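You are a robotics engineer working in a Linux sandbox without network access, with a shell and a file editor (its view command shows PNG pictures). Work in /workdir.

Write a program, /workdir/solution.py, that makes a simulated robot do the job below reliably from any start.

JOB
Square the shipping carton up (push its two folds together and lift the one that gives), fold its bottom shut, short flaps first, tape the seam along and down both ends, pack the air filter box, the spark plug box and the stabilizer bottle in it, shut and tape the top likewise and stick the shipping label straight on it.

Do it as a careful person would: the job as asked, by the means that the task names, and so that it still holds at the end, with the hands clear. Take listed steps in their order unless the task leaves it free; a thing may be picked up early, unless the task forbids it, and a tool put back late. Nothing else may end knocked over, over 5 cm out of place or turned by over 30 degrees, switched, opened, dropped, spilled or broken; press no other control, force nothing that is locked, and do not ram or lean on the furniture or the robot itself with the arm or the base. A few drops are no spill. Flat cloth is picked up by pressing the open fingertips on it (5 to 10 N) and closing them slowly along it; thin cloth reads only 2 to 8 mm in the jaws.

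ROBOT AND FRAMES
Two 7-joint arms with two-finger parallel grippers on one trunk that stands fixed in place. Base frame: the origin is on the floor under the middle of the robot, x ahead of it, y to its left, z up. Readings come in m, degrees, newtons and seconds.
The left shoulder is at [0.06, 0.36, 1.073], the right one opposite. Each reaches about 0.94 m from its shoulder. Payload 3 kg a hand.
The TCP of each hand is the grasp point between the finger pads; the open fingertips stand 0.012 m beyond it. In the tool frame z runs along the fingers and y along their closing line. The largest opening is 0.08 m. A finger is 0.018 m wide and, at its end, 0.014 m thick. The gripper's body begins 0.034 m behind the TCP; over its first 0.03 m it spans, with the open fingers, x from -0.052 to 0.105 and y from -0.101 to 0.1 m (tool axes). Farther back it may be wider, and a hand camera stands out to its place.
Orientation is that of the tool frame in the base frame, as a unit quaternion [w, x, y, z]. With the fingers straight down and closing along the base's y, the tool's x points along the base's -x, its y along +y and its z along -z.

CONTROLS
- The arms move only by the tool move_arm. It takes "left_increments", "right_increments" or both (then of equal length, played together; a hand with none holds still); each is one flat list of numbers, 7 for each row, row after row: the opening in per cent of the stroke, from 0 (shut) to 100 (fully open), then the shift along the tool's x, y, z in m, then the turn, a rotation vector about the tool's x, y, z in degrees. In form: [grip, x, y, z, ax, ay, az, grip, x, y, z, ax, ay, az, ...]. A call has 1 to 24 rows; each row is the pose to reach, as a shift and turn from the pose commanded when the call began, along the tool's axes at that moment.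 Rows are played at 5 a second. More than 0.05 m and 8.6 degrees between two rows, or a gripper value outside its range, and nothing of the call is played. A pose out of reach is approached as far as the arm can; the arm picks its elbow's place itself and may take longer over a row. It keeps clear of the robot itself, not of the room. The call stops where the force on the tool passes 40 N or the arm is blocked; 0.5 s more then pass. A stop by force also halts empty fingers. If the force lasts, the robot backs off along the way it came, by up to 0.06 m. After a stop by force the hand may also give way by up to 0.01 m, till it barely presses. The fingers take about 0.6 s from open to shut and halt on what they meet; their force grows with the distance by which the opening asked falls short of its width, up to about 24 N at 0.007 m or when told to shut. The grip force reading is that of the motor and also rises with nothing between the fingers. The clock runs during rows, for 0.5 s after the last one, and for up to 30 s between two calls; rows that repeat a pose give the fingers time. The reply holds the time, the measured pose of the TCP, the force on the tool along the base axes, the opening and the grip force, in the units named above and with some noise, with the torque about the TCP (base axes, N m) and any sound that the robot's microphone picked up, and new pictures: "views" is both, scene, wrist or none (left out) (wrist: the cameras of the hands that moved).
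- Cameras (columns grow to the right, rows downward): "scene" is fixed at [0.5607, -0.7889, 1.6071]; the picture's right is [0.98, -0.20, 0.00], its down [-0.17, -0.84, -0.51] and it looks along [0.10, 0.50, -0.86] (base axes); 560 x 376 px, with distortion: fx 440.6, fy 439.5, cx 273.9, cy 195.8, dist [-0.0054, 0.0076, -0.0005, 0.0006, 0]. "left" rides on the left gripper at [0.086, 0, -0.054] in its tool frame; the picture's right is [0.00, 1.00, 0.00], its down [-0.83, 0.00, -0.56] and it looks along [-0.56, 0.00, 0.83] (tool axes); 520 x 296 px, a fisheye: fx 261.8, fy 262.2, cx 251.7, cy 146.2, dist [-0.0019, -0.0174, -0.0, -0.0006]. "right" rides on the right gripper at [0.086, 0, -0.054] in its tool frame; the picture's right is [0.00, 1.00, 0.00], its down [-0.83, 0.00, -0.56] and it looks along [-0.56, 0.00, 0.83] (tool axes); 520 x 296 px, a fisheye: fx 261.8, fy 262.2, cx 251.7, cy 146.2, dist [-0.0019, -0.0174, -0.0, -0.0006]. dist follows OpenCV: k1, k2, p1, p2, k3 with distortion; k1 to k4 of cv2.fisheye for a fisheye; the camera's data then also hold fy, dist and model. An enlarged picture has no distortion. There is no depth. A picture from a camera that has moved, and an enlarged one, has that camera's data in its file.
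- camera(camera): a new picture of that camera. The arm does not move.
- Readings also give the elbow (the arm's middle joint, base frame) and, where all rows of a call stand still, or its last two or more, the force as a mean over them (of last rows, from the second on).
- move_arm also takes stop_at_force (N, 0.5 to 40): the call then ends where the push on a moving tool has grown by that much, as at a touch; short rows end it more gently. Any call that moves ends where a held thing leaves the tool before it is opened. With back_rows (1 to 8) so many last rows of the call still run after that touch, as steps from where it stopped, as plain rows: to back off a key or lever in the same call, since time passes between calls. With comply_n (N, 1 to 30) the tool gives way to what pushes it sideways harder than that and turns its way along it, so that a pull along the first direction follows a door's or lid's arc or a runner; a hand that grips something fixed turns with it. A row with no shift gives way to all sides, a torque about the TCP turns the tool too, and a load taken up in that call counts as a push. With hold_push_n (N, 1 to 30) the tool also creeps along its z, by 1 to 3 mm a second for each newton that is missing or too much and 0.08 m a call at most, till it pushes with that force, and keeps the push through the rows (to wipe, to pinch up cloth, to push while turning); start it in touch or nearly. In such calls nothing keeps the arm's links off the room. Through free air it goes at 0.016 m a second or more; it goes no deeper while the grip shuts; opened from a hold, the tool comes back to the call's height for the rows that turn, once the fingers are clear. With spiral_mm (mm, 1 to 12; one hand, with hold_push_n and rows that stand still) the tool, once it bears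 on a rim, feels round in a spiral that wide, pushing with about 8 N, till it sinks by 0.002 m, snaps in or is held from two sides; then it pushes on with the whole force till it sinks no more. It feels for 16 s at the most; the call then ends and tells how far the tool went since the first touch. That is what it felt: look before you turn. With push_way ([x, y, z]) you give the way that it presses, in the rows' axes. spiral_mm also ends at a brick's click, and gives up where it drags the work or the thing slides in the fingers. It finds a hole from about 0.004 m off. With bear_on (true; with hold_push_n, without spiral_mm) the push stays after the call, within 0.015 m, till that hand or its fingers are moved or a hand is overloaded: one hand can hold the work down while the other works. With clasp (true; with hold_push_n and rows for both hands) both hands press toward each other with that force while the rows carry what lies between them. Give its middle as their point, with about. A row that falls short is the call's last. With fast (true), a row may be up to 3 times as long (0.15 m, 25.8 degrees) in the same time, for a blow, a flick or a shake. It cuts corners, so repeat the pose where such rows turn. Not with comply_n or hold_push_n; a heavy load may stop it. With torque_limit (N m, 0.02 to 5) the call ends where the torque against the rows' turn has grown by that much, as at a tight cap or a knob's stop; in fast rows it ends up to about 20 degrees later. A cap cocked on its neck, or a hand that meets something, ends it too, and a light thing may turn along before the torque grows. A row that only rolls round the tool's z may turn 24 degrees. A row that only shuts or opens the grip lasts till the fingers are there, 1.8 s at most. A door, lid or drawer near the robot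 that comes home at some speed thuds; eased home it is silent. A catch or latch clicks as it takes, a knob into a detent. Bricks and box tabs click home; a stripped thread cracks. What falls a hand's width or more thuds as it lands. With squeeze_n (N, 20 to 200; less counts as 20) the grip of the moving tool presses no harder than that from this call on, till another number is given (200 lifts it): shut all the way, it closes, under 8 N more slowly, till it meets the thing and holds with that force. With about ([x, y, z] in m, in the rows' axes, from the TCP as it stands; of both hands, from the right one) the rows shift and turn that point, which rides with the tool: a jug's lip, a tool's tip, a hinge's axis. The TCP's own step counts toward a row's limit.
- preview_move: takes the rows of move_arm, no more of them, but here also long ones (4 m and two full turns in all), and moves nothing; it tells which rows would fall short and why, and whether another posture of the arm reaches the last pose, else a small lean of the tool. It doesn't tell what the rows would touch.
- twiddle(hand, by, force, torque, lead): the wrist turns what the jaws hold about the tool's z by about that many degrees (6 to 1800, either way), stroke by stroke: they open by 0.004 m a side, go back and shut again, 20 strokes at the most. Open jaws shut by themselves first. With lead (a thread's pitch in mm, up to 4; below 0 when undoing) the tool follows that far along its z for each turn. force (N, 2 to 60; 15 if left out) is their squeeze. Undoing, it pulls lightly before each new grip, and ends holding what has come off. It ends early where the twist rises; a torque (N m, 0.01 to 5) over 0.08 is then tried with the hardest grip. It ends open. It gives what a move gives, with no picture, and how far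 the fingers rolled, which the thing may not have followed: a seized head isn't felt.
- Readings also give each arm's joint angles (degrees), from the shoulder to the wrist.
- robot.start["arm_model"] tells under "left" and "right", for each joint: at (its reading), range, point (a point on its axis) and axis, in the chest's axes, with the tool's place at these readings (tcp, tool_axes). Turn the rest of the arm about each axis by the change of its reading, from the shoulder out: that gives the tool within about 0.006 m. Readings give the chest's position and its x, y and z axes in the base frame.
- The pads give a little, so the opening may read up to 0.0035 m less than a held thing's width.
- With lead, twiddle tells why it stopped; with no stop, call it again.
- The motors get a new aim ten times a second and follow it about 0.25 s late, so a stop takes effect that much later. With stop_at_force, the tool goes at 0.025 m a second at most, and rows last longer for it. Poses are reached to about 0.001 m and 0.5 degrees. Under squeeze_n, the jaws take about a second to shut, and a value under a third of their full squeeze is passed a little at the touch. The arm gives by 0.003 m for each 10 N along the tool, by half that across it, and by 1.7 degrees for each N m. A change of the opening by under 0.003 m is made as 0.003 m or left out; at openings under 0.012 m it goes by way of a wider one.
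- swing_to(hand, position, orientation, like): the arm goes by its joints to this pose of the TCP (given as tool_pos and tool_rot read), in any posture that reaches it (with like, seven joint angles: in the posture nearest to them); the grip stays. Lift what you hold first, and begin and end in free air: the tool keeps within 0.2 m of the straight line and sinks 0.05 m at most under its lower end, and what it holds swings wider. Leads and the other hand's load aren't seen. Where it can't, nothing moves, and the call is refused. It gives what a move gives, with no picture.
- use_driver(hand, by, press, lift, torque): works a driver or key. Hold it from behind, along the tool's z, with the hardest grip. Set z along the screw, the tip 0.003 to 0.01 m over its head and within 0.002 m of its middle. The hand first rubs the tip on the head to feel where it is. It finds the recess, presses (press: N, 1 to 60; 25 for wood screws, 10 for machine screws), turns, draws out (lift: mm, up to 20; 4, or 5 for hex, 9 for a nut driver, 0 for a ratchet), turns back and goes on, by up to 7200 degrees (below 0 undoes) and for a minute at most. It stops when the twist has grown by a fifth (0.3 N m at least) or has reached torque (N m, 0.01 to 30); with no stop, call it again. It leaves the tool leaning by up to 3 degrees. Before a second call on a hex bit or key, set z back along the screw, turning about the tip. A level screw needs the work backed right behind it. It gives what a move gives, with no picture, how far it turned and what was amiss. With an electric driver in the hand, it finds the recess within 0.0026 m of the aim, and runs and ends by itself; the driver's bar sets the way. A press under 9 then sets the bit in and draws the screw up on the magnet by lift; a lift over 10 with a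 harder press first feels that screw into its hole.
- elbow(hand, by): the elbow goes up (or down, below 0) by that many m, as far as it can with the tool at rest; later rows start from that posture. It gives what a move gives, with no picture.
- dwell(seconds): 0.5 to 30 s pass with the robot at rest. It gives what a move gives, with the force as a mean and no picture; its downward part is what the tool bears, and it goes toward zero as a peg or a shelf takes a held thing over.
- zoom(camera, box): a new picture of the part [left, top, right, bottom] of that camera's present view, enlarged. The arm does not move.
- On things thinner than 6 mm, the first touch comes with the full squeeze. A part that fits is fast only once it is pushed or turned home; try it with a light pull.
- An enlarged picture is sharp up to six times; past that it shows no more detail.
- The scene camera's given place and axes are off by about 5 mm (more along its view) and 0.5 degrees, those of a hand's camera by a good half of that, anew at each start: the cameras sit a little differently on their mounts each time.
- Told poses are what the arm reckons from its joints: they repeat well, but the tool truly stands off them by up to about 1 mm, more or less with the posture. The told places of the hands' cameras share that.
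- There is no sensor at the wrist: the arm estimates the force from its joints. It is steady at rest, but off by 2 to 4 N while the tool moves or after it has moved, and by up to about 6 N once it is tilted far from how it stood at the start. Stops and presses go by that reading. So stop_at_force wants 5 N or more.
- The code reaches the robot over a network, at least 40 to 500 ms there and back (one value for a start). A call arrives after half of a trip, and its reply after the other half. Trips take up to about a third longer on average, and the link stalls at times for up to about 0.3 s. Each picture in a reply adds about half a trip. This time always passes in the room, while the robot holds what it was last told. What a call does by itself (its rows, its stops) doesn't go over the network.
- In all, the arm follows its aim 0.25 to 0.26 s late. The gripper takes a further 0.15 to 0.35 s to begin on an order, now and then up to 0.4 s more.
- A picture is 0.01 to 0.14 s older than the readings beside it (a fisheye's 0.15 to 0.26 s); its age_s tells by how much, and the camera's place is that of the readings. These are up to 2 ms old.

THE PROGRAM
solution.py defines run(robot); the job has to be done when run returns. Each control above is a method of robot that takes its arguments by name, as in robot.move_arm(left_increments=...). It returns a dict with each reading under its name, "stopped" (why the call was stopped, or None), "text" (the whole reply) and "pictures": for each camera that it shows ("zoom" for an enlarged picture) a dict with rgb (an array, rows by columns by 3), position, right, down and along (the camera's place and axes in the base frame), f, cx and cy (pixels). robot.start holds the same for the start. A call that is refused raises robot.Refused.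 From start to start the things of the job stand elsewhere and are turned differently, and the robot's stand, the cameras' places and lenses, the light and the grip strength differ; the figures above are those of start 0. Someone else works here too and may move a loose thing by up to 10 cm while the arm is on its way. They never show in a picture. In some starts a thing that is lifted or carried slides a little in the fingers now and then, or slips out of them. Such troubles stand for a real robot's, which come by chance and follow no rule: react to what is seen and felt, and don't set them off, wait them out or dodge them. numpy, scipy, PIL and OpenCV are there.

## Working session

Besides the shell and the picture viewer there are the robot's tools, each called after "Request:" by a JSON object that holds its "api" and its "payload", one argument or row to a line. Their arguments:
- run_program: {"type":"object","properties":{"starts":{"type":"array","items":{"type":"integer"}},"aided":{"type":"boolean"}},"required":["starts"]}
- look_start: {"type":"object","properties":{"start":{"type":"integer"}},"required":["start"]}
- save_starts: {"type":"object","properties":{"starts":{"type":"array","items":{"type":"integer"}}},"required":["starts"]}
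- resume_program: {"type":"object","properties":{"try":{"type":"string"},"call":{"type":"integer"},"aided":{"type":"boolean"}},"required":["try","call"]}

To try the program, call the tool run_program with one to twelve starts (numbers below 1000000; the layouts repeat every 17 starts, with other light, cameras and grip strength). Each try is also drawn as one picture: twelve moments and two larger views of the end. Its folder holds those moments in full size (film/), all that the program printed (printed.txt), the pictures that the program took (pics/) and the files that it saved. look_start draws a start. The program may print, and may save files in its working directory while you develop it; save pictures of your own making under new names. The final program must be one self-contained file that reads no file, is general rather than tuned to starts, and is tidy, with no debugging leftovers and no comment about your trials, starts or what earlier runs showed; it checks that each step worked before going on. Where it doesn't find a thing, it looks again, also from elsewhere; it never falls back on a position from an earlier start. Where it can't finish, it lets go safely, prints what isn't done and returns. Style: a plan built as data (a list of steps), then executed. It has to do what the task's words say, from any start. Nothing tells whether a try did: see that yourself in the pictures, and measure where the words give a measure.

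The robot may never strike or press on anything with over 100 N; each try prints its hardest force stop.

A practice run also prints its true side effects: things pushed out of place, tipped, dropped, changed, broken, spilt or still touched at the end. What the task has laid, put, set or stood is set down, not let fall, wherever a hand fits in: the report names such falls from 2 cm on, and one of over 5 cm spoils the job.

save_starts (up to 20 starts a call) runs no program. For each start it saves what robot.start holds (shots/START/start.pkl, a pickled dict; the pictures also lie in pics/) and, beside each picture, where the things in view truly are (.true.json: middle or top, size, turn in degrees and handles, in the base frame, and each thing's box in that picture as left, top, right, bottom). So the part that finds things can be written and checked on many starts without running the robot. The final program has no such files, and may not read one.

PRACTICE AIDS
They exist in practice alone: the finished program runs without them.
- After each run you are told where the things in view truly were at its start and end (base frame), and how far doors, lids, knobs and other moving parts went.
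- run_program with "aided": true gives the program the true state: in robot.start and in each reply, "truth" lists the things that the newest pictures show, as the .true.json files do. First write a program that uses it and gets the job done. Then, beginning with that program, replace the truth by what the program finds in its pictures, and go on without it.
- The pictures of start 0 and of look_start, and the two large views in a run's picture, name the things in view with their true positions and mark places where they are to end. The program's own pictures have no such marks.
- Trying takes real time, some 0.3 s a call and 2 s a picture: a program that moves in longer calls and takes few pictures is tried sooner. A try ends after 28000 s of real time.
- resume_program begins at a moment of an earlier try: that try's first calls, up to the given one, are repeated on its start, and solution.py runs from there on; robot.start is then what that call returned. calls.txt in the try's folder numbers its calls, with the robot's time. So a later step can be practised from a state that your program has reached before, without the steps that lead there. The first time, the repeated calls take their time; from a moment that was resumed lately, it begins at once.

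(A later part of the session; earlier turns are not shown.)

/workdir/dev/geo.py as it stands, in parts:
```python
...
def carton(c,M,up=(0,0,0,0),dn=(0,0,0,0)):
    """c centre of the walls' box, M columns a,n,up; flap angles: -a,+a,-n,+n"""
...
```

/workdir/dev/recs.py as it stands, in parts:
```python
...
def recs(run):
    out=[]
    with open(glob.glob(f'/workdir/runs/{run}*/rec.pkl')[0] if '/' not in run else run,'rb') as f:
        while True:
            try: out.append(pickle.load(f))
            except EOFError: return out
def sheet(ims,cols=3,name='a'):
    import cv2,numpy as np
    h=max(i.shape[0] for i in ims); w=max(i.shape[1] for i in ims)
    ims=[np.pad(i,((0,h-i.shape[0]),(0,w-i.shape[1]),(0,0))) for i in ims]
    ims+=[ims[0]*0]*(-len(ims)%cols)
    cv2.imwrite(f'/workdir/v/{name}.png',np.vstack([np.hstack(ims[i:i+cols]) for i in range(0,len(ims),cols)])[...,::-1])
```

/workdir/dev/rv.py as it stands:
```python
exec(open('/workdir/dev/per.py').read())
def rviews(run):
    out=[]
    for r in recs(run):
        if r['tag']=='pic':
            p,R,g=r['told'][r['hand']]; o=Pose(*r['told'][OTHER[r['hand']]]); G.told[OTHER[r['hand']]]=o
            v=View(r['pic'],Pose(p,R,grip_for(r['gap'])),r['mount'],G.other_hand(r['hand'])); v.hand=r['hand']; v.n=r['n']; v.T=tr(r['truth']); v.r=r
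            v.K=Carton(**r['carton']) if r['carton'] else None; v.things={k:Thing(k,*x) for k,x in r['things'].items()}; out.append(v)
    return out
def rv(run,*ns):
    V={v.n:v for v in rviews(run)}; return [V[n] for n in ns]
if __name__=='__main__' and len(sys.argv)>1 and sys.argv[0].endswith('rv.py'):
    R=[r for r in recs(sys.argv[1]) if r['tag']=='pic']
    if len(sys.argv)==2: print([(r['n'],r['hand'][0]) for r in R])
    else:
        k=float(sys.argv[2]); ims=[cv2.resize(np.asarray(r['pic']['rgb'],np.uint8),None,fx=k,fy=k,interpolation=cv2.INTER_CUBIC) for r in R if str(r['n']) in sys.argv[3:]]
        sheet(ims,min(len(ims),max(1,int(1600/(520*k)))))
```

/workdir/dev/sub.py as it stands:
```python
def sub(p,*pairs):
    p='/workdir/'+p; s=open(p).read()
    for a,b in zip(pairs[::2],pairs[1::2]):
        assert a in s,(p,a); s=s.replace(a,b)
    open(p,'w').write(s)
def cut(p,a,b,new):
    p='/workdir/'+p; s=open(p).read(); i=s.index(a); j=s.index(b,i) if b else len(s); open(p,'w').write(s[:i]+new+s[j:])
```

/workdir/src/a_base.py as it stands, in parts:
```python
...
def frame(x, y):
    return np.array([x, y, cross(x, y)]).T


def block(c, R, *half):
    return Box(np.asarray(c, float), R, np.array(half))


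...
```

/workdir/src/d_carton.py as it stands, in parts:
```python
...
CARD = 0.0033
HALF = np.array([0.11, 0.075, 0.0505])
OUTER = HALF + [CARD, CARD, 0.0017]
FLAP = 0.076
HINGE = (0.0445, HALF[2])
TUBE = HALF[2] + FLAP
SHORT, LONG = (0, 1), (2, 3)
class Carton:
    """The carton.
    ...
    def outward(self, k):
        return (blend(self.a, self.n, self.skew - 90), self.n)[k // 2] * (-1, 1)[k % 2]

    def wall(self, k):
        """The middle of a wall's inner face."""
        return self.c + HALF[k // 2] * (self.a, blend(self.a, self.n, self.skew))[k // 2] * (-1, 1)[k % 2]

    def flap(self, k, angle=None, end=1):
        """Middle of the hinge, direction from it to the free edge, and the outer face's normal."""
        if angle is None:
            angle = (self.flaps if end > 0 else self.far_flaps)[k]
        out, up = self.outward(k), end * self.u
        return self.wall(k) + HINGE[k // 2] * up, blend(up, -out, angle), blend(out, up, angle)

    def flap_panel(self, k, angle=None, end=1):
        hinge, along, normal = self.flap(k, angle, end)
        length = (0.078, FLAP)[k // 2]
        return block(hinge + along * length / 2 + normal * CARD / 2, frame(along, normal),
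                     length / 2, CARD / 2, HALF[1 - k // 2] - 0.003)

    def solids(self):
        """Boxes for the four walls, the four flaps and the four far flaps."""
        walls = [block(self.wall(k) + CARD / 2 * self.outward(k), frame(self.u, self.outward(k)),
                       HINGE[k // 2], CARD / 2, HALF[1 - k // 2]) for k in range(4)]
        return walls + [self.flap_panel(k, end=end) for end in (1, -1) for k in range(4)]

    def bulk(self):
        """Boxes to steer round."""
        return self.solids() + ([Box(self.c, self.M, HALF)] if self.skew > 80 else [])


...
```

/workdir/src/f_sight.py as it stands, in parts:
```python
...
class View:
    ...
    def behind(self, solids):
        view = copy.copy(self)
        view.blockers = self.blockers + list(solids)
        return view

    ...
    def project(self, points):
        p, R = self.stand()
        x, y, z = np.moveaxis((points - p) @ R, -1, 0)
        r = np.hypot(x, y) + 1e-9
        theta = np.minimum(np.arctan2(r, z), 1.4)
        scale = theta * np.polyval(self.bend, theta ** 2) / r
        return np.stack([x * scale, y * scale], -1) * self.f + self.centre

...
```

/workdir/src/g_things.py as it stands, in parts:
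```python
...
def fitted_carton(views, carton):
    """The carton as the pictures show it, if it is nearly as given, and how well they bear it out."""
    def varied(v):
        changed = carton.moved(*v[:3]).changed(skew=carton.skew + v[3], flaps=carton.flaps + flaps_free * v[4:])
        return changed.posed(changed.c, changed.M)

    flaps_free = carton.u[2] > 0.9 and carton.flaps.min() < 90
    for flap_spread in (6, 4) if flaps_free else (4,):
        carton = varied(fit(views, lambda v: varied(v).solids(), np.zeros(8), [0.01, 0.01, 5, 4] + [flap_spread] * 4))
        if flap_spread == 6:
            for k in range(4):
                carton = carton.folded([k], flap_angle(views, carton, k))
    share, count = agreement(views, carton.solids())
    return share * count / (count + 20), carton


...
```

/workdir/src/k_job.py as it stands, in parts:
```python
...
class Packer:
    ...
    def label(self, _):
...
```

```bash
cd /workdir && cat runs/073_start14/log.txt | cut -c1-250 | grep -v "heard: rip\(, rip\)*$"
```

```text
[123 318s] == 8 tape the bottom seam  cpu1
[123 318s]    take right tape gun
[125 322s]    confirm True 1.76 moved[ 0.5 -0.1  0. ] tape gun c[ 0.7989 -0.5093  0.769 ] yaw2 ERR[ 1.9 -1.3  0. ] tyaw1.0 tilt0
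[129 329s]    taken gap 22.1
[141 354s]    feel 13.5 [ 8.  0. -2.]
[149 368s]    feel 10.4 [ 2. -0.  9.]
[159 398s]    feel 9.0 [-4.  1.  1.]
[162 406s]    ** heard: snap
[173 428s]    look [0.47] 0.47 5 c[ 0.6715 -0.2004  0.8665] a[ 0.99 -0.11  0.  ] yaw-6.3 u[0. 0. 1.] skew90 fl[90. 90. 90. 90.] ERR[-2.  -1.9  0.5] max4.5 tyaw-5.0 tilt90 bbf=90 btf=2 bw=91 fbf=90 ftf=1 lbf=90 ltf=0 lw=89 rbf=90 rw=89
[173 428s] == 9 tip it on one end  cpu6
[187 471s]    look [0.64] 0.64 1 c[ 0.6587 -0.2509  0.8533] a[ 0.  0. -1.] yaw0.0 u[-1.  0.  0.] skew90 fl[0. 0. 0. 0.] ERR[ 0.1 -2.2 -0.2] max3.4 tyaw89.0 tilt89 bbf=90 btf=2 bw=91 fbf=90 ftf=1 lbf=90 ltf=0 lw=89
[187 471s] == 10 stand it on its bottom  cpu7
[199 500s]    look [0.61] 0.61 1 c[ 0.66   -0.2384  0.7922] a[ 0. -1.  0.] yaw-89.8 u[0. 0. 1.] skew90 fl[ 1.  0. -0. -1.] ERR[-0.5 -0.9  0.2] max1.6 tyaw-90.0 tilt90 bbf=90 btf=0 bw=91 ftf=1 lbf=90 ltf=0 lw=89 rbf=90 rtf=0 rw=89
[199 500s] == 11 spread the short top flaps  cpu9
[209 523s]    look [0.65] 0.65 1 c[ 0.6602 -0.2385  0.7922] a[-0.01 -1.    0.  ] yaw-90.7 u[0. 0. 1.] skew91 fl[-43. -43.  -0.  -1.] ERR[-0.3 -1.   0.2] max1.2 tyaw-91.0 tilt90 bbf=90 btf=0 bw=91 ftf=1 lbf=90 ltf=-45 lw=89 rbf=90 rtf=-46 rw=89
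[209 523s] == 12 turn the carton for packing  cpu11
[222 550s]    look [0.7] 0.7 1 c[ 0.6589 -0.2119  0.7922] a[1. 0. 0.] yaw0.2 u[0. 0. 1.] skew91 fl[-44. -42.  -0.  -0.] ERR[ 0.1 -2.2  0.2] max2.6 tyaw0.0 tilt90 bbf=90 btf=-0 bw=91 fbf=90 ftf=1 lbf=90 ltf=-45 lw=89 rtf=-46 rw=89
[222 550s] == 13 spread the long top flaps  cpu13
[232 573s]    look [0.74] 0.74 1 c[ 0.6584 -0.2125  0.7922] a[1.   0.01 0.  ] yaw0.3 u[0. 0. 1.] skew91 fl[-44. -44. -48. -48.] ERR[ 0.4 -1.   0.2] max1.3 tyaw0.0 tilt90 bbf=90 btf=-48 bw=91 fbf=90 ftf=-47 lbf=90 ltf=-45 lw=89 rtf=-46 rw=89
[232 573s] == 14 pack the air filter box  cpu15
[232 573s]    take right air filter box
[236 585s]    confirm True 0.96 moved[-0.8  1.7  0. ] air filter box c[0.6102 0.1752 0.756 ] yaw56 ERR[0.2 0.2 0. ] tyaw56.0 tilt0
[240 592s]    taken gap 49.8
[247 608s] == 15 pack the spark plug box  cpu16
[247 608s]    take right spark plug box
[249 614s]    confirm True 1.02 moved[0.7 0.1 0. ] spark plug box c[0.737  0.0751 0.753 ] yaw20 ERR[-2.  -1.9  0. ] tyaw20.0 tilt0
[253 621s]    taken gap 24.8
[259 635s] == 16 pack the stabilizer bottle  cpu17
[259 635s]    take left stabilizer bottle
[262 643s]    confirm True 1.20 moved[-0.  0.  0.] stabilizer bottle c[0.8347 0.1503 0.7795] yaw-14 ERR[ 0.7 -0.7  0.5] tyaw73.0 tilt0
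[265 648s]    STOP stopped in row 2 (left hand): the force on the tool passed its limit at 40 N (the readings are from after the stop); the commanded pose is now the measured one [array([-0., -0.,  2.]), array([2., 1., 2.])]
[265 648s]    TROUBLE the left arm stopped short (stopped in row 2 (left hand): the force on the tool passed its limit at 40 N (the readings are from after the stop); the commanded pose is now the measured one)
[265 648s]    recover
[273 664s]    confirm True 1.26 moved[ 0.7 -0.9  0. ] stabilizer bottle c[0.8354 0.1494 0.7795] yaw-14 ERR[ 1.4 -0.6  0.5] tyaw73.0 tilt0
[273 664s]    sought stabilizer bottle c[0.8354 0.1494 0.7795] yaw-14 ERR[ 1.4 -0.6  0.5] tyaw73.0 tilt0
[273 664s]    look [0.76] 0.76 1 c[ 0.6583 -0.2125  0.7922] a[1. 0. 0.] yaw0.2 u[0. 0. 1.] skew91 fl[-44. -44. -48. -48.] ERR[ 0.3 -1.   0.2] max1.2 tyaw0.0 tilt90 bbf=90 btf=-48 bw=91 fbf=90 ftf=-47 lbf=90 ltf=-45 lw=89 rtf=-46 rw=89
[273 664s]    take left stabilizer bottle
[275 671s]    confirm True 1.17 moved[-0.5  0.7  0. ] stabilizer bottle c[0.8349 0.1501 0.7795] yaw-13 ERR[0.9 0.1 0.5] tyaw73.0 tilt0
[279 678s]    taken gap 25.2
[285 687s]    confirm True 1.11 moved[ 0.6 -0.8  0. ] stabilizer bottle c[0.6866 0.0742 0.7795] yaw-14 ERR[ 0.6 -0.8  0.5] tyaw73.0 tilt0
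[285 687s]    take right stabilizer bottle
[289 700s]    confirm True 1.15 moved[0.5 0.6 0. ] stabilizer bottle c[0.6871 0.0748 0.7795] yaw-14 ERR[ 1.1 -0.2  0.5] tyaw73.0 tilt0
[293 707s]    taken gap 25.2
[299 720s] == 17 raise the long top flaps  cpu22
[311 750s]    look [0.72] 0.72 1 c[ 0.6583 -0.2128  0.7922] a[1. 0. 0.] yaw0.3 u[0. 0. 1.] skew91 fl[-44. -45. -19. -20.] ERR[ 0.3 -0.   0.2] max0.9 tyaw1.0 tilt90 bbf=90 btf=-18 bw=91 fbf=90 ftf=-19 lbf=90 ltf=-45 lw=89 rtf=-46 rw=89
[311 750s] == 18 turn the carton to fold the short top flaps  cpu24
[324 777s]    look [0.68] 0.68 1 c[ 0.6394 -0.2502  0.7922] a[-0.17 -0.98  0.  ] yaw-100.0 u[0. 0. 1.] skew91 fl[-45. -43. -20. -19.] ERR[ 0.4 -0.2  0.2] max0.8 tyaw-100.0 tilt90 bbf=90 btf=-19 bw=91 ftf=-19 lbf=90 ltf=-45 lw=89 rbf=90 rtf=-46 rw=89
[324 777s] == 19 fold the short top flaps in  cpu26
[337 822s]    look [0.66] 0.66 1 c[ 0.6389 -0.249   0.7922] a[-0.18 -0.98  0.  ] yaw-100.4 u[0. 0. 1.] skew90 fl[ 84.  86. -19. -20.] ERR[-0.1 -0.   0.2] max2.0 tyaw-100.0 tilt90 bbf=90 btf=-19 bw=91 ftf=-19 lbf=90 ltf=86 lw=89 rbf=90 rtf=87 rw=89
[337 822s] == 20 turn the carton to fold the long top flaps  cpu28
[350 851s]    look [0.72] 0.72 1 c[ 0.6691 -0.1897  0.7922] a[ 1.   -0.09  0.  ] yaw-4.9 u[0. 0. 1.] skew92 fl[ 88.  83. -20. -20.] ERR[-1.2  0.   0.2] max1.8 tyaw-5.0 tilt90 bbf=90 btf=-19 bw=91 fbf=90 ftf=-19 lbf=90 ltf=85 lw=89 rbf=90 rtf=87 rw=89
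[350 851s] == 21 fold the long top flaps over them  cpu29
[362 884s]    look [0.59] 0.59 1 c[ 0.6691 -0.1911  0.7922] a[ 1.   -0.09  0.  ] yaw-5.2 u[0. 0. 1.] skew91 fl[89. 91. 48. 44.] ERR[-0.6 -1.3  0.2] max2.4 tyaw-5.0 tilt90 bbf=90 btf=45 bw=91 fbf=90 ftf=44 lbf=90 ltf=87 lw=89 rbf=90 rtf=88 rw=89
[362 884s] == 22 tape the top seam  cpu31
[362 884s]    take right tape gun
[364 888s]    confirm True 1.77 moved[0.  0.8 0. ] tape gun c[ 0.7984 -0.5084  0.769 ] yaw3 ERR[ 1.4 -1.4  0. ] tyaw2.0 tilt0
[368 896s]    taken gap 22.1
[381 922s]    feel 15.0 [ 8. -1. -1.]
[389 935s]    feel 8.0 [ 1. -0.  9.]
[399 966s]    feel 9.0 [-5. -1.  2.]
[401 971s]    ** heard: snap, rip
[402 974s]    ** heard: snap
[412 993s]    look [0.49] 0.54 5 c[ 0.6667 -0.1929  0.7922] a[ 1.   -0.08  0.  ] yaw-4.8 u[0. 0. 1.] skew92 fl[93. 40. 52. 75.] ERR[-2.8 -2.4  0.2] max4.4 tyaw-4.0 tilt90 bbf=90 btf=90 bw=91 fbf=90 ftf=90 lbf=90 ltf=90 lw=89 rbf=90 rtf=90 rw=89
[412 993s]    TROUBLE the tape does not run from wall to wall
[412 993s]    recover
[416 1000s]    look [0.57] 0.57 1 c[ 0.667  -0.192   0.7922] a[ 1.   -0.08  0.  ] yaw-4.8 u[0. 0. 1.] skew92 fl[93. 40. 75. 75.] ERR[-2.5 -1.5  0.2] max3.6 tyaw-4.0 tilt90 bbf=90 btf=90 bw=91 fbf=90 ftf=90 lbf=90 ltf=90 lw=89 rtf=90 rw=89
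[416 1000s]    take right tape gun
[418 1005s]    confirm True 1.75 moved[0.  0.9 0. ] tape gun c[ 0.7984 -0.5083  0.769 ] yaw2 ERR[ 1.4 -1.3  0. ] tyaw2.0 tilt0
[422 1012s]    taken gap 22.1
[436 1040s]    feel 16.5 [ 8. -1. -1.]
[444 1054s]    feel 9.8 [ 1. -0. 10.]
[454 1085s]    feel 9.0 [-3.  0.  0.]
[455 1087s]    ** heard: rip, snap, rip
[458 1094s]    ** heard: snap
[469 1116s]    look [0.5] 0.57 5 c[ 0.6669 -0.1921  0.7922] a[ 1.   -0.09  0.  ] yaw-4.9 u[0. 0. 1.] skew93 fl[-31.  40.  75.  75.] ERR[-2.6 -1.1  0.2] max4.4 tyaw-4.0 tilt90 bbf=90 btf=90 bw=91 fbf=90 ftf=90 lbf=90 ltf=90 lw=89 rtf=90 rw=89
[469 1116s]    TROUBLE the tape does not run from wall to wall
[469 1116s]    recover
[473 1122s]    look [0.57] 0.57 1 c[ 0.6665 -0.1921  0.7922] a[ 1.   -0.09  0.  ] yaw-4.9 u[0. 0. 1.] skew93 fl[-31.  40.  75.  75.] ERR[-3.  -1.1  0.2] max4.8 tyaw-4.0 tilt90 bbf=90 btf=90 bw=91 fbf=90 ftf=90 lbf=90 ltf=90 lw=89 rtf=90 rw=89
[473 1122s]    take right tape gun
[475 1127s]    confirm True 1.76 moved[-0.3  0.6  0. ] tape gun c[ 0.7981 -0.5086  0.769 ] yaw2 ERR[ 1.1 -1.6  0. ] tyaw2.0 tilt0
[479 1134s]    taken gap 22.1
[490 1157s]    feel 12.0 [ 6.  0. -0.]
[498 1171s]    feel 10.3 [ 2. -0.  8.]
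[508 1202s]    feel 9.0 [-4.  0. -0.]
[509 1204s]    ** heard: rip, snap, rip
[511 1209s]    ** heard: snap
[522 1232s]    look [0.5] 0.56 5 c[ 0.666  -0.192   0.7922] a[ 1.   -0.09  0.  ] yaw-5.0 u[0. 0. 1.] skew93 fl[-31.  40.  75.  75.] ERR[-2.7 -1.2  0.2] max4.3 tyaw-4.0 tilt90 bbf=90 btf=90 bw=91 fbf=90 ftf=90 lbf=90 ltf=90 lw=89 rtf=90 rw=89
[522 1232s]    TROUBLE the tape does not run from wall to wall
[522 1232s]    recover
[526 1238s]    look [0.57] 0.57 1 c[ 0.666  -0.192   0.7922] a[ 1.   -0.09  0.  ] yaw-5.2 u[0. 0. 1.] skew93 fl[-31.  40.  75.  77.] ERR[-2.7 -1.2  0.2] max4.3 tyaw-4.0 tilt90 bbf=90 btf=90 bw=91 fbf=90 ftf=90 lbf=90 ltf=90 lw=89 rtf=90 rw=89
[526 1238s]    take right tape gun
[528 1243s]    confirm True 1.75 moved[ 1.5 -0.2  0. ] tape gun c[ 0.7999 -0.5094  0.769 ] yaw2 ERR[ 1.9 -1.4  0. ] tyaw2.0 tilt0
[532 1250s]    taken gap 22.1
[543 1273s]    feel 10.5 [6. 0. 0.]
[551 1287s]    feel 10.1 [1. 0. 9.]
[562 1319s]    feel 10.5 [-4. -0.  2.]
[563 1321s]    ** heard: rip, snap, rip
[565 1326s]    ** heard: snap
[576 1349s]    look [0.49] 0.57 5 c[ 0.6661 -0.1925  0.7922] a[ 1.   -0.09  0.  ] yaw-5.0 u[0. 0. 1.] skew93 fl[-31.  40.  75.  77.] ERR[-2.9 -1.5  0.2] max4.9 tyaw-4.0 tilt90 bbf=90 btf=90 bw=91 fbf=90 ftf=90 lbf=90 ltf=90 lw=89 rtf=90 rw=89
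[576 1349s]    TROUBLE the tape does not run from wall to wall
[576 1349s]    recover
[580 1356s]    look [0.56] 0.56 1 c[ 0.6662 -0.1923  0.7922] a[ 1.   -0.09  0.  ] yaw-5.0 u[0. 0. 1.] skew93 fl[-31.  40.  75.  77.] ERR[-2.8 -1.3  0.2] max4.7 tyaw-4.0 tilt90 bbf=90 btf=90 bw=91 fbf=90 ftf=90 lbf=90 ltf=90 lw=89 rtf=90 rw=89
[580 1356s]    take right tape gun
[583 1361s]    confirm True 1.76 moved[ 1.1 -0.1  0. ] tape gun c[ 0.7995 -0.5093  0.769 ] yaw2 ERR[ 1.5 -1.3  0. ] tyaw2.0 tilt0
[587 1368s]    taken gap 22.1
[599 1394s]    feel 13.5 [ 8. -0. -0.]
[607 1407s]    feel 10.0 [ 3.  1. 10.]
[618 1439s]    feel 10.5 [-3.  0.  1.]
[620 1444s]    ** heard: snap, rip
[621 1447s]    ** heard: snap
[631 1467s]    look [0.51] 0.58 5 c[ 0.666  -0.192   0.7922] a[ 1.   -0.09  0.  ] yaw-5.0 u[0. 0. 1.] skew93 fl[-31.  40.  75.  77.] ERR[-2.7 -1.   0.2] max4.3 tyaw-4.0 tilt90 bbf=90 btf=90 bw=91 fbf=90 ftf=90 lbf=90 ltf=90 lw=89 rtf=90 rw=89
[631 1467s] == 23 stick the label on  cpu59
[633 1473s]    confirm True 1.59 moved[ 0.5 -0.1  0. ] label feeder c[0.8634 0.0331 0.815 ] yaw-18 ERR[-1.6  0.1  0. ] tyaw-108.0 tilt0
[633 1473s]    sought label feeder c[0.8634 0.0331 0.815 ] yaw-18 ERR[-1.6  0.1  0. ] tyaw-108.0 tilt0
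[650 1515s]    confirm False 0.42 moved[0. 0. 0.] label feeder c[0.8634 0.0331 0.815 ] yaw-18 ERR[228.4 175.1 -30. ] tyaw-85.0 tilt0
[652 1520s]    confirm False 0.41 moved[0. 0. 0.] label feeder c[0.8634 0.0331 0.815 ] yaw-18 ERR[228.4 175.1 -30. ] tyaw-85.0 tilt0
[654 1522s]    confirm False 0.41 moved[0. 0. 0.] label feeder c[0.8634 0.0331 0.815 ] yaw-18 ERR[228.4 175.1 -30. ] tyaw-85.0 tilt0
[656 1525s]    confirm False 0.42 moved[0. 0. 0.] label feeder c[0.8634 0.0331 0.815 ] yaw-18 ERR[228.4 175.1 -30. ] tyaw-85.0 tilt0
[656 1525s]    sought label feeder c[ 1.0089 -0.4296  0.815 ] yaw6 ERR[ 373.9 -287.6  -30. ] tyaw-85.0 tilt0
[656 1525s]    look [0.26] 0.6 3 c[ 0.637  -0.1801  0.7922] a[0.99 0.1  0.  ] yaw5.7 u[0. 0. 1.] skew92 fl[90. 90. 90. 90.] ERR[-2.2 -2.8  0.2] max4.8 tyaw6.0 tilt90 bbf=90 btf=90 bw=91 fbf=90 ftf=90 lbf=90 ltf=90 lw=89 rtf=90 rw=89
[663 1546s]    confirm False 0.11 moved[0. 0. 0.] label feeder c[ 1.0089 -0.4296  0.815 ] yaw6 ERR[ 373.9 -287.6  -30. ] tyaw-85.0 tilt0
[663 1546s]    TROUBLE the right arm finds no way to [ 0.86 -0.42  1.01]
[663 1546s]    look [0.25] 0.6 3 c[ 0.6375 -0.1797  0.7922] a[1.  0.1 0. ] yaw5.7 u[0. 0. 1.] skew92 fl[90. 90. 90. 90.] ERR[-2.  -2.4  0.2] max4.2 tyaw6.0 tilt90 bbf=90 btf=90 bw=91 fbf=90 ftf=90 lbf=90 ltf=90 lw=89 rbf=90 rtf=90 rw=89
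[663 1546s]    recover
[667 1551s]    confirm False 0.15 moved[0. 0. 0.] label feeder c[ 1.0089 -0.4296  0.815 ] yaw6 ERR[ 373.9 -287.6  -30. ] tyaw-85.0 tilt0
[667 1551s]    TROUBLE the right arm finds no way to [ 0.86 -0.42  1.01]
[667 1551s]    look [0.61] 0.61 1 c[ 0.6368 -0.18    0.7922] a[1.  0.1 0. ] yaw5.7 u[0. 0. 1.] skew93 fl[90. 90. 90. 90.] ERR[-2.7 -2.7  0.2] max5.6 tyaw6.0 tilt90 bbf=90 btf=90 bw=91 fbf=90 ftf=90 lbf=90 ltf=90 lw=89 rbf=90 rtf=90 rw=89
[667 1551s]    recover
[671 1556s]    confirm False 0.15 moved[0. 0. 0.] label feeder c[ 1.0089 -0.4296  0.815 ] yaw6 ERR[ 373.9 -287.6  -30. ] tyaw-85.0 tilt0
[671 1556s]    TROUBLE the right arm finds no way to [ 0.86 -0.42  1.01]
[671 1556s]    look [0.61] 0.61 1 c[ 0.6367 -0.1798  0.7922] a[1.  0.1 0. ] yaw5.6 u[0. 0. 1.] skew93 fl[90. 90. 90. 90.] ERR[-2.8 -2.6  0.2] max5.5 tyaw6.0 tilt90 bbf=90 btf=90 bw=91 fbf=90 ftf=90 lbf=90 ltf=90 lw=89 rbf=90 rtf=90 rw=89
[671 1556s]    recover
[675 1560s]    confirm False 0.16 moved[0. 0. 0.] label feeder c[ 1.0089 -0.4296  0.815 ] yaw6 ERR[ 373.9 -287.6  -30. ] tyaw-85.0 tilt0
[675 1560s]    TROUBLE the right arm finds no way to [ 0.86 -0.42  1.01]
[675 1560s]    look [0.61] 0.61 1 c[ 0.6366 -0.1798  0.7922] a[1.  0.1 0. ] yaw5.6 u[0. 0. 1.] skew93 fl[90. 90. 90. 90.] ERR[-2.9 -2.6  0.2] max5.7 tyaw6.0 tilt90 bbf=90 btf=90 bw=91 fbf=90 ftf=90 lbf=90 ltf=90 lw=89 rbf=90 rtf=90 rw=89
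[675 1560s]    recover
[679 1564s]    confirm False 0.15 moved[0. 0. 0.] label feeder c[ 1.0089 -0.4296  0.815 ] yaw6 ERR[ 373.9 -287.6  -30. ] tyaw-85.0 tilt0
[679 1564s]    TROUBLE the right arm finds no way to [ 0.86 -0.42  1.01]
[679 1564s]    look [0.62] 0.62 1 c[ 0.6366 -0.1799  0.7922] a[1.  0.1 0. ] yaw5.7 u[0. 0. 1.] skew93 fl[90. 90. 90. 90.] ERR[-2.9 -2.7  0.2] max5.3 tyaw6.0 tilt90 bbf=90 btf=90 bw=91 fbf=90 ftf=90 lbf=90 ltf=90 lw=89 rbf=90 rtf=90 rw=89
[679 1564s]    recover
[683 1569s]    confirm False 0.14 moved[0. 0. 0.] label feeder c[ 1.0089 -0.4296  0.815 ] yaw6 ERR[ 373.9 -287.6  -30. ] tyaw-85.0 tilt0
[683 1569s]    TROUBLE the right arm finds no way to [ 0.86 -0.42  1.01]
[683 1569s]    look [0.61] 0.61 1 c[ 0.6368 -0.1797  0.7922] a[1.  0.1 0. ] yaw5.7 u[0. 0. 1.] skew93 fl[90. 90. 90. 90.] ERR[-2.7 -2.5  0.2] max5.1 tyaw6.0 tilt90 bbf=90 btf=90 bw=91 fbf=90 ftf=90 lbf=90 ltf=90 lw=89 rbf=90 rtf=90 rw=89
```

```bash
cd /workdir && f=runs/073_start14/trace.txt; sed -n '/^26[0-6] /p;/^27[4-7] /p' $f; echo; sed -n '/^39[5-9] /p;/^40[0-3] /p;/^45[3-8] /p' $f | cut -c1-14,58-; echo;  sed -n '/^63[3-9] /p;/^64[0-9] /p' $f | cut -c1-58; python3 dev/rv.py 073
```

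```text
260 639.7 move | l [0.6518 0.2692 0.9706] F[0 1 0] g49.0 | r [ 0.696  -0.2201  0.9726] F[2 2 0] g39.8
261 643.0 move | l [0.8346 0.151  0.8847] F[0 0 0] g49.0 | r [ 0.696  -0.22    0.9726] F[2 0 2] g39.8
262 643.0 came | l [0.8346 0.151  0.8847] F[0 0 0] g49.0 | r [ 0.696  -0.22    0.9726] F[2 0 2] g39.8
263 644.5 move | l [0.8345 0.1505 0.8404] F[-1  0  0] g49.0 | r [ 0.6958 -0.22    0.9727] F[1 0 2] g39.8
264 646.3 move | l [0.8343 0.1505 0.8149] F[0 1 1] g49.0 | r [ 0.696  -0.22    0.9726] F[2 1 2] g39.8
265 647.5 move | l [0.8344 0.1505 0.8166] F[0 0 2] g25.0 | r [ 0.696  -0.22    0.9726] F[2 1 2] g39.8
266 649.7 move | l [0.8344 0.1505 0.8166] F[0 0 1] g45.1 | r [ 0.696  -0.2199  0.9726] F[2 1 2] g39.8
274 671.0 move | l [0.8354 0.1497 0.8844] F[1 0 0] g49.0 | r [ 0.5339 -0.4294  1.091 ] F[ 2 -1  1] g79.8
275 671.0 came | l [0.8354 0.1497 0.8844] F[1 0 0] g49.0 | r [ 0.5339 -0.4294  1.091 ] F[ 2 -1  1] g79.8
276 672.6 move | l [0.8349 0.1493 0.8397] F[1 0 1] g49.0 | r [ 0.5339 -0.4294  1.091 ] F[ 2 -1  1] g79.8
277 674.3 move | l [0.835  0.1498 0.815 ] F[1 2 0] g49.0 | r [ 0.5339 -0.4294  1.091 ] F[ 2 -1  1] g79.8

395 960.4 moveg80.0 | r [ 0.3999 -0.17    0.9557] F[2 0 1] g22.1
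396 962.1 moveg80.0 | r [ 0.3974 -0.1707  0.9417] F[ 1 -1  0] g22.1
397 963.5 moveg80.0 | r [ 0.4008 -0.1702  0.9417] F[ 1 -1  0] g22.1
398 964.9 moveg80.0 | r [ 0.4031 -0.1709  0.9411] F[ 0 -1 -1] g22.1
399 966.2 moveg80.0 | r [ 0.405  -0.171   0.9423] F[-5 -1  2] g21.9
400 968.4 moveg80.0 | r [ 0.4049 -0.1705  0.9137] F[-2 -1  1] g22.1
401 971.4 moveg80.0 | r [ 0.4339 -0.173   0.9396] F[-2  1 -1] g22.1
402 973.7 moveg80.0 | r [ 0.4171 -0.1716  1.0513] F[2 0 0] g22.1
403 975.9 move.0 | r [ 0.4175 -0.172   1.0515] F[2 0 0] g22.1
453 1083.3 mov g80.0 | r [ 0.4028 -0.1736  0.9414] F[2 1 0] g22.1
454 1084.7 mov g80.0 | r [ 0.4047 -0.1739  0.9411] F[-3  0  0] g22.1
455 1086.8 mov g80.0 | r [ 0.4046 -0.1736  0.913 ] F[-3  1  2] g22.1
456 1089.8 mov g80.0 | r [ 0.4333 -0.1763  0.9388] F[-1  0  1] g22.1
457 1091.7 mov g80.0 | r [ 0.4495 -0.1776  0.9494] F[-4 -1  1] g22.1
458 1093.5 mov g80.0 | r [ 0.46   -0.1783  0.9559] F[-3  1  1] g22.1

633 1473.4 came | l [0.7263 0.0894 1.0123] F[ 0 -1  2] g80
634 1478.6 move | l [0.7493 0.075  0.9105] F[2 2 1] g31.6 
635 1483.2 move | l [0.7693 0.0641 0.8242] F[ 3  1 -2] g31
636 1483.2 came | l [0.7693 0.0641 0.8242] F[ 3  1 -2] g31
637 1485.8 move | l [0.8168 0.0485 0.8241] F[2 0 0] g31.6 
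638 1487.7 move | l [0.8176 0.0481 0.833 ] F[-1  3 14] g0.
639 1492.7 move | l [0.722  0.0794 0.924 ] F[ 3  1 -2] g0.
640 1492.7 came | l [0.722  0.0794 0.924 ] F[ 3  1 -2] g0.
641 1495.9 move | l [ 0.646  -0.1539  0.9446] F[ 2  1 -2] 
642 1501.3 move | l [ 0.6262 -0.1522  0.8706] F[2 2 8] g0.
643 1501.3 came | l [ 0.6262 -0.1522  0.8706] F[2 2 8] g0.
644 1503.3 move | l [ 0.6288 -0.1523  0.8686] F[3 1 0] g8.
645 1505.7 move | l [ 0.5908 -0.1486  0.8824] F[1 1 0] g8.
646 1509.8 move | l [ 0.564  -0.0565  0.9938] F[2 1 0] g80
647 1513.7 move | l [0.5408 0.0252 1.0901] F[-1  1  0] g80
648 1515.3 move | l [0.5408 0.0252 1.0901] F[-1  1  0] g80
649 1515.3 came | l [0.5408 0.0252 1.0901] F[-1  1  0] g80
[(125, 'r'), (133, 'l'), (172, 'l'), (173, 'r'), (186, 'l'), (187, 'r'), (198, 'l'), (199, 'r'), (208, 'l'), (209, 'r'), (221, 'l'), (222, 'r'), (231, 'l'), (232, 'r'), (236, 'r'), (247, 'r'), (249, 'r'), (259, 'r'), (262, 'l'), (272, 'l'), (273, 'r'), (275, 'l'), (285, 'l'), (289, 'r'), (299, 'r'), (310, 'l'), (311, 'r'), (323, 'l'), (324, 'r'), (336, 'l'), (337, 'r'), (349, 'l'), (350, 'r'), (361, 'l'), (362, 'r'), (364, 'r'), (372, 'l'), (411, 'l'), (412, 'r'), (415, 'l'), (416, 'r'), (418, 'r'), (426, 'l'), (468, 'l'), (469, 'r'), (472, 'l'), (473, 'r'), (475, 'r'), (483, 'l'), (521, 'l'), (522, 'r'), (525, 'l'), (526, 'r'), (528, 'r'), (537, 'l'), (575, 'l'), (576, 'r'), (579, 'l'), (580, 'r'), (583, 'r'), (591, 'l'), (630, 'l'), (631, 'r'), (633, 'l'), (636, 'l'), (640, 'l'), (643, 'r'), (649, 'l'), (650, 'r'), (652, 'l'), (654, 'l'), (656, 'l'), (662, 'l'), (663, 'r'), (666, 'l'), (667, 'r'), (670, 'l'), (671, 'r'), (674, 'l'), (675, 'r'), (678, 'l'), (679, 'r'), (682, 'l'), (683, 'r')]
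```

```bash
cd /workdir && python3 dev/rv.py 073 1 299 310 311 336 337 411 636 640 643 649 650 172
```

```text
(no output)
```

View /workdir/v/a.png

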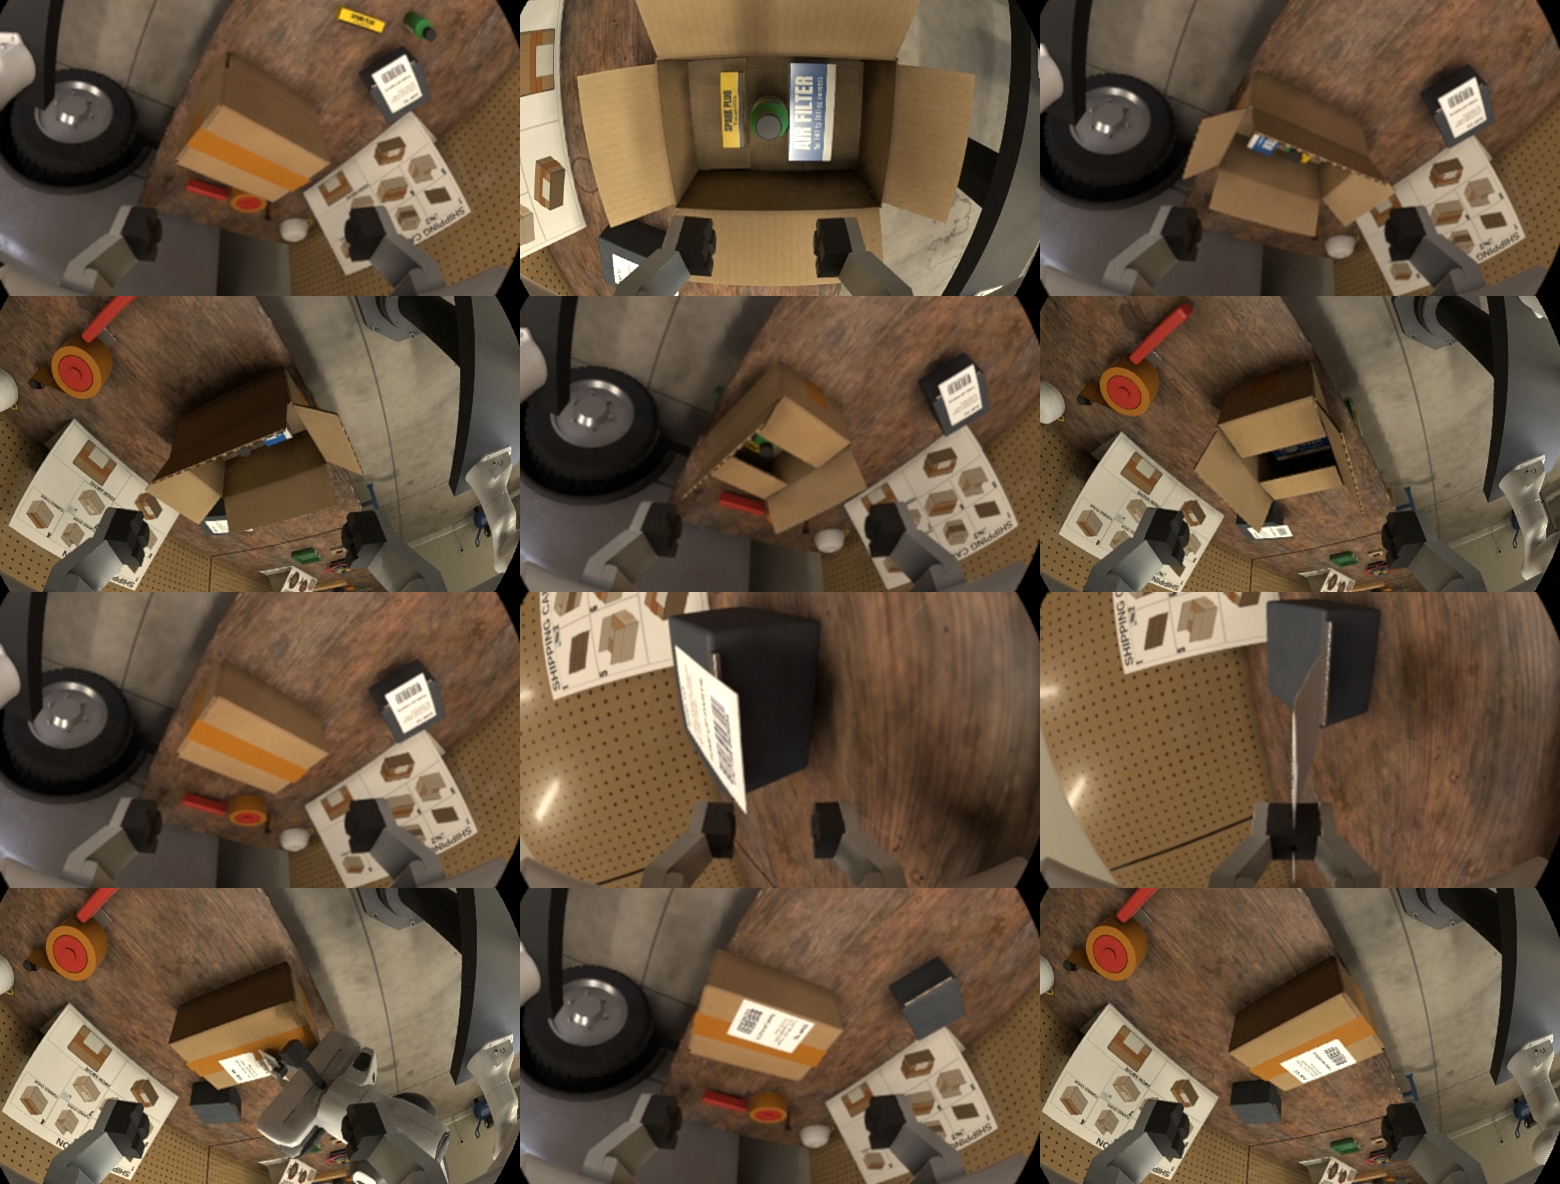

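```bash
cd /workdir && cat > dev/wall.py <<'E'
exec(open('/workdir/dev/rv.py').read())
def face(v,o,ex,ey,w,h,k=2000):
    xs,ys=np.meshgrid(np.arange(-w,w,1/k),np.arange(-h,h,1/k)); P=o+xs[...,None]*ex+ys[...,None]*ey
    im=cv2.remap(v.rgb,np.float32(v.project(P)),None,cv2.INTER_CUBIC); return np.clip(im*230/np.percentile(im,98),0,255).astype(np.uint8)
def wallpic(v,K,k):
    im=face(v,K.c+(OUTER[0])*K.outward(k),K.n,-K.u,0.06,0.065)
    for d in (0,.035,.05): 
        for s in (-1,1): r=int((0.065+s*(OUTER[2]-d))*2000); im[r,:12]=(0,255,255) if d!=.035 else (255,0,0)
    return im
E
cat > /tmp/d.py <<'E'
exec(open('/workdir/dev/wall.py').read())
V=rviews('073'); I={v.n:i for i,v in enumerate(V)}; ims=[]
for n,k in ((172,0),(198,0),(199,1),(336,0),(337,1),(411,0),(468,0),(630,0)):
    v=V[I[n]]; K=[u for u in V if u.n>n+1][0].K if n in(411,468,630) else v.K; ims.append(wallpic(v,K,k))
sheet(ims,4)
E
python3 /tmp/d.py
```

```text
(no output)
```

View /workdir/v/a.png

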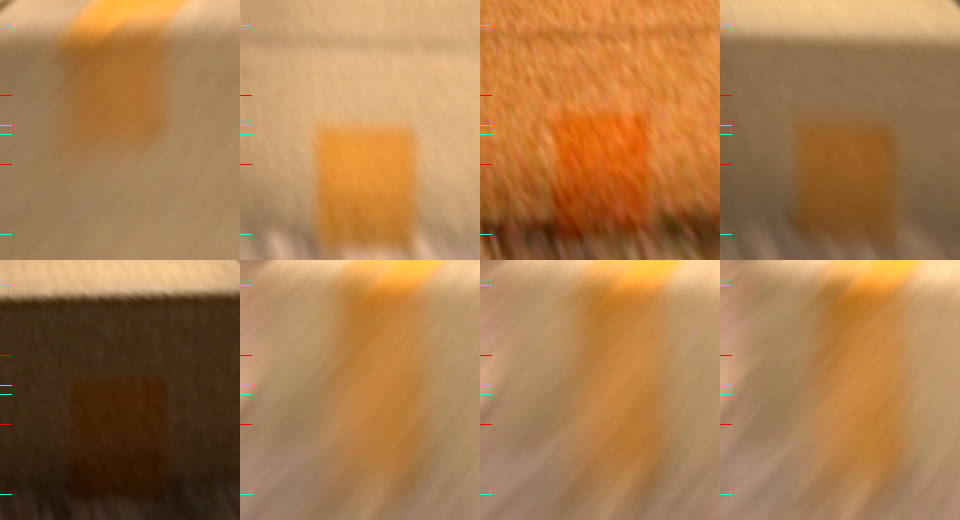

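```bash
cd /workdir
cat > dev/evl.py <<'E'
exec(open('/workdir/dev/rv.py').read())
def looks(run):
    R=recs(run); V={v.n:v for v in rviews(run)}; out=[]
    for i,r in enumerate(R):
        if r['tag']=='look' and i+2<len(R) and R[i+1]['tag']==R[i+2]['tag']=='pic':
            vs=[V[R[i+1]['n']],V[R[i+2]['n']]]; sol=[s for t in vs[0].things.values() for s in t.solids()]
            out.append(([v.behind(sol) for v in vs],[Carton(**g) for g in r['guesses']],{**vs[0].T,**vs[1].T}))
    return out
def err(k,T):
    W=np.array([s.c for s in k.solids()[:4]]); P=[np.array(T[n]['centre']) for n in ('shipping carton','back wall','left wall','right wall') if n in T]
    E=np.array([W[np.linalg.norm(W-t,axis=1).argmin()]-t for t in P]); return (E.mean(0)*1000).round(1), round(1000*np.linalg.norm(E,axis=1).max(),1)
E
cat > /tmp/d.py <<'E'
exec(open('/workdir/dev/evl.py').read())
for run in sys.argv[1:]:
  for vs,gs,T in looks(run)[:15]:
    s,k=fitted_carton(vs,gs[0]); print(vs[0].n,round(s,2),*err(k,T),k.flaps.round(),round(k.skew),end=' ;  ')
  print()
E
python3 /tmp/d.py 072 073; python3 - <<'E'
exec(open('dev/sub.py').read())
cut('src/d_carton.py','    def flap_panel','    def bulk','''    def flap_panel(self, k, angle=None, end=1):
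        _, along, normal = self.flap(k, angle, end)
        crease = self.wall(k) + CARD / 2 * self.outward(k) + CREASE[k // 2] * end * self.u
        return block(crease + along * FLAP / 2, frame(along, normal), FLAP / 2, CARD / 2, HALF[1 - k // 2] - 0.003)

    def solids(self):
        """Boxes for the four walls, the four flaps, the four far flaps and, if the flaps are shut, the tape on them."""
        walls = [block(self.wall(k) + CARD / 2 * self.outward(k), frame(self.u, self.outward(k)),
                       CREASE[k // 2], CARD / 2, HALF[1 - k // 2]) for k in range(4)]
        tape = [block(self.c + OUTER[2] * self.u, self.M, OUTER[0], TAPE / 2, 0.0002)] if self.is_shut() else []
        return walls + [self.flap_panel(k, end=end) for end in (1, -1) for k in range(4)] + tape

    def is_shut(self):
        return self.flaps.min() >= 90

''')
sub('src/d_carton.py','''FLAP = 0.076
HINGE = (0.0445, HALF[2])
''','''FLAP, TAPE = 0.076, 0.048
HINGE, CREASE = (0.0445, HALF[2]), (0.047, HALF[2])  # short and long flaps: inner edge and middle of the fold
''')
sub('src/g_things.py','carton.flaps.min() < 90','not carton.is_shut()')
E
python3 /tmp/d.py 072 073
```

```text
70 0.66 [ 0.1 -1.5 -0.5] 2.0 [0. 0. 0. 0.] 93 ;  86 0.58 [-0.3 -0.5  0.5] 1.2 [ 2.  0. -1. -1.] 93 ;  98 0.59 [-0.7 -1.5  0.5] 2.4 [84. 86. -2. -3.] 92 ;  111 0.63 [-0.6  0.7  0.5] 1.7 [89. 83. -4.  1.] 88 ;  122 0.53 [-1.4 -2.   0.5] 4.4 [92. 89. 49. 46.] 89 ;  166 0.5 [-1.8 -1.   0.5] 3.7 [90. 90. 90. 90.] 90 ;  
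172 0.47 [-2.  -1.9  0.5] 4.5 [90. 90. 90. 90.] 90 ;  186 0.64 [ 0.1 -2.2 -0.2] 3.4 [0. 0. 0. 0.] 90 ;  198 0.61 [-0.5 -0.9  0.2] 1.6 [ 1.  0. -0. -1.] 90 ;  208 0.65 [-0.3 -1.   0.2] 1.2 [-43. -43.  -0.  -1.] 91 ;  221 0.7 [ 0.1 -2.2  0.2] 2.6 [-44. -42.  -0.  -0.] 91 ;  231 0.74 [ 0.4 -1.   0.2] 1.3 [-44. -44. -48. -48.] 91 ;  272 0.76 [ 0.3 -1.   0.2] 1.2 [-44. -44. -48. -48.] 91 ;  310 0.72 [ 0.3 -0.   0.2] 0.9 [-44. -45. -19. -20.] 91 ;  323 0.68 [ 0.4 -0.2  0.2] 0.8 [-45. -43. -20. -19.] 91 ;  336 0.66 [-0.1 -0.   0.2] 2.0 [ 84.  86. -19. -20.] 90 ;  349 0.72 [-1.2  0.   0.2] 1.8 [ 88.  83. -20. -20.] 92 ;  361 0.59 [-0.6 -1.3  0.2] 2.4 [89. 91. 48. 44.] 91 ;  411 0.49 [-2.9 -1.1  0.2] 4.4 [90. 90. 90. 90.] 93 ;  415 0.57 [-2.5 -1.5  0.2] 3.6 [93. 40. 75. 75.] 92 ;  468 0.5 [-2.5 -0.8  0.2] 4.1 [90. 90. 90. 90.] 93 ;  
70 0.66 [ 0.3 -1.3 -0.5] 1.9 [0. 0. 0. 0.] 92 ;  86 0.58 [-0.3  0.5  0.5] 1.2 [ 3. -1. -1. -1.] 93 ;  98 0.61 [-0.6 -0.5  0.5] 1.6 [86. 87. -2. -3.] 92 ;  111 0.61 [0.1 0.3 0.5] 1.3 [87. 87. -3.  1.] 88 ;  122 0.55 [-0.6 -0.8  0.5] 2.4 [-44.  27.  47.  46.] 89 ;  166 0.6 [-0.1 -0.7  0.5] 1.5 [90. 90. 90. 90.] 89 ;  
172 0.59 [-0.2 -1.3  0.5] 1.9 [90. 90. 90. 90.] 89 ;  186 0.63 [ 0.1 -2.2 -0.2] 3.4 [0. 0. 0. 0.] 90 ;  198 0.6 [-0.5 -0.4  0.2] 1.0 [ 2. -0. -0. -1.] 91 ;  208 0.64 [-0.5 -1.1  0.2] 1.4 [-47. -46.  -0.  -1.] 91 ;  221 0.69 [-0.1 -2.2  0.2] 2.6 [-45. -48.  -0.  -0.] 91 ;  231 0.74 [-0.1 -1.2  0.2] 1.5 [-45. -47. -48. -48.] 91 ;  272 0.76 [-0.2 -1.3  0.2] 1.5 [-45. -47. -48. -48.] 91 ;  310 0.72 [-0.2 -0.1  0.2] 0.6 [-45. -48. -19. -20.] 91 ;  323 0.67 [ 0.2 -0.7  0.2] 0.9 [-47. -47. -20. -18.] 91 ;  336 0.71 [ 0.  -0.8  0.2] 1.8 [ 86.  88. -20. -19.] 91 ;  349 0.7 [ 0.2 -0.1  0.2] 0.9 [ 86.  88. -21. -20.] 91 ;  361 0.58 [-0.5 -1.   0.2]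 1.6 [-33.  27.  46.  44.] 91 ;  411 0.65 [-0.2 -0.9  0.2] 1.0 [90. 90. 90. 90.] 91 ;  415 0.57 [-2.9 -1.9  0.2] 4.6 [-32.  41. -40.  74.] 92 ;  468 0.66 [ 0.1 -0.7  0.2] 1.2 [90. 90. 90. 90.] 91 ;  
```

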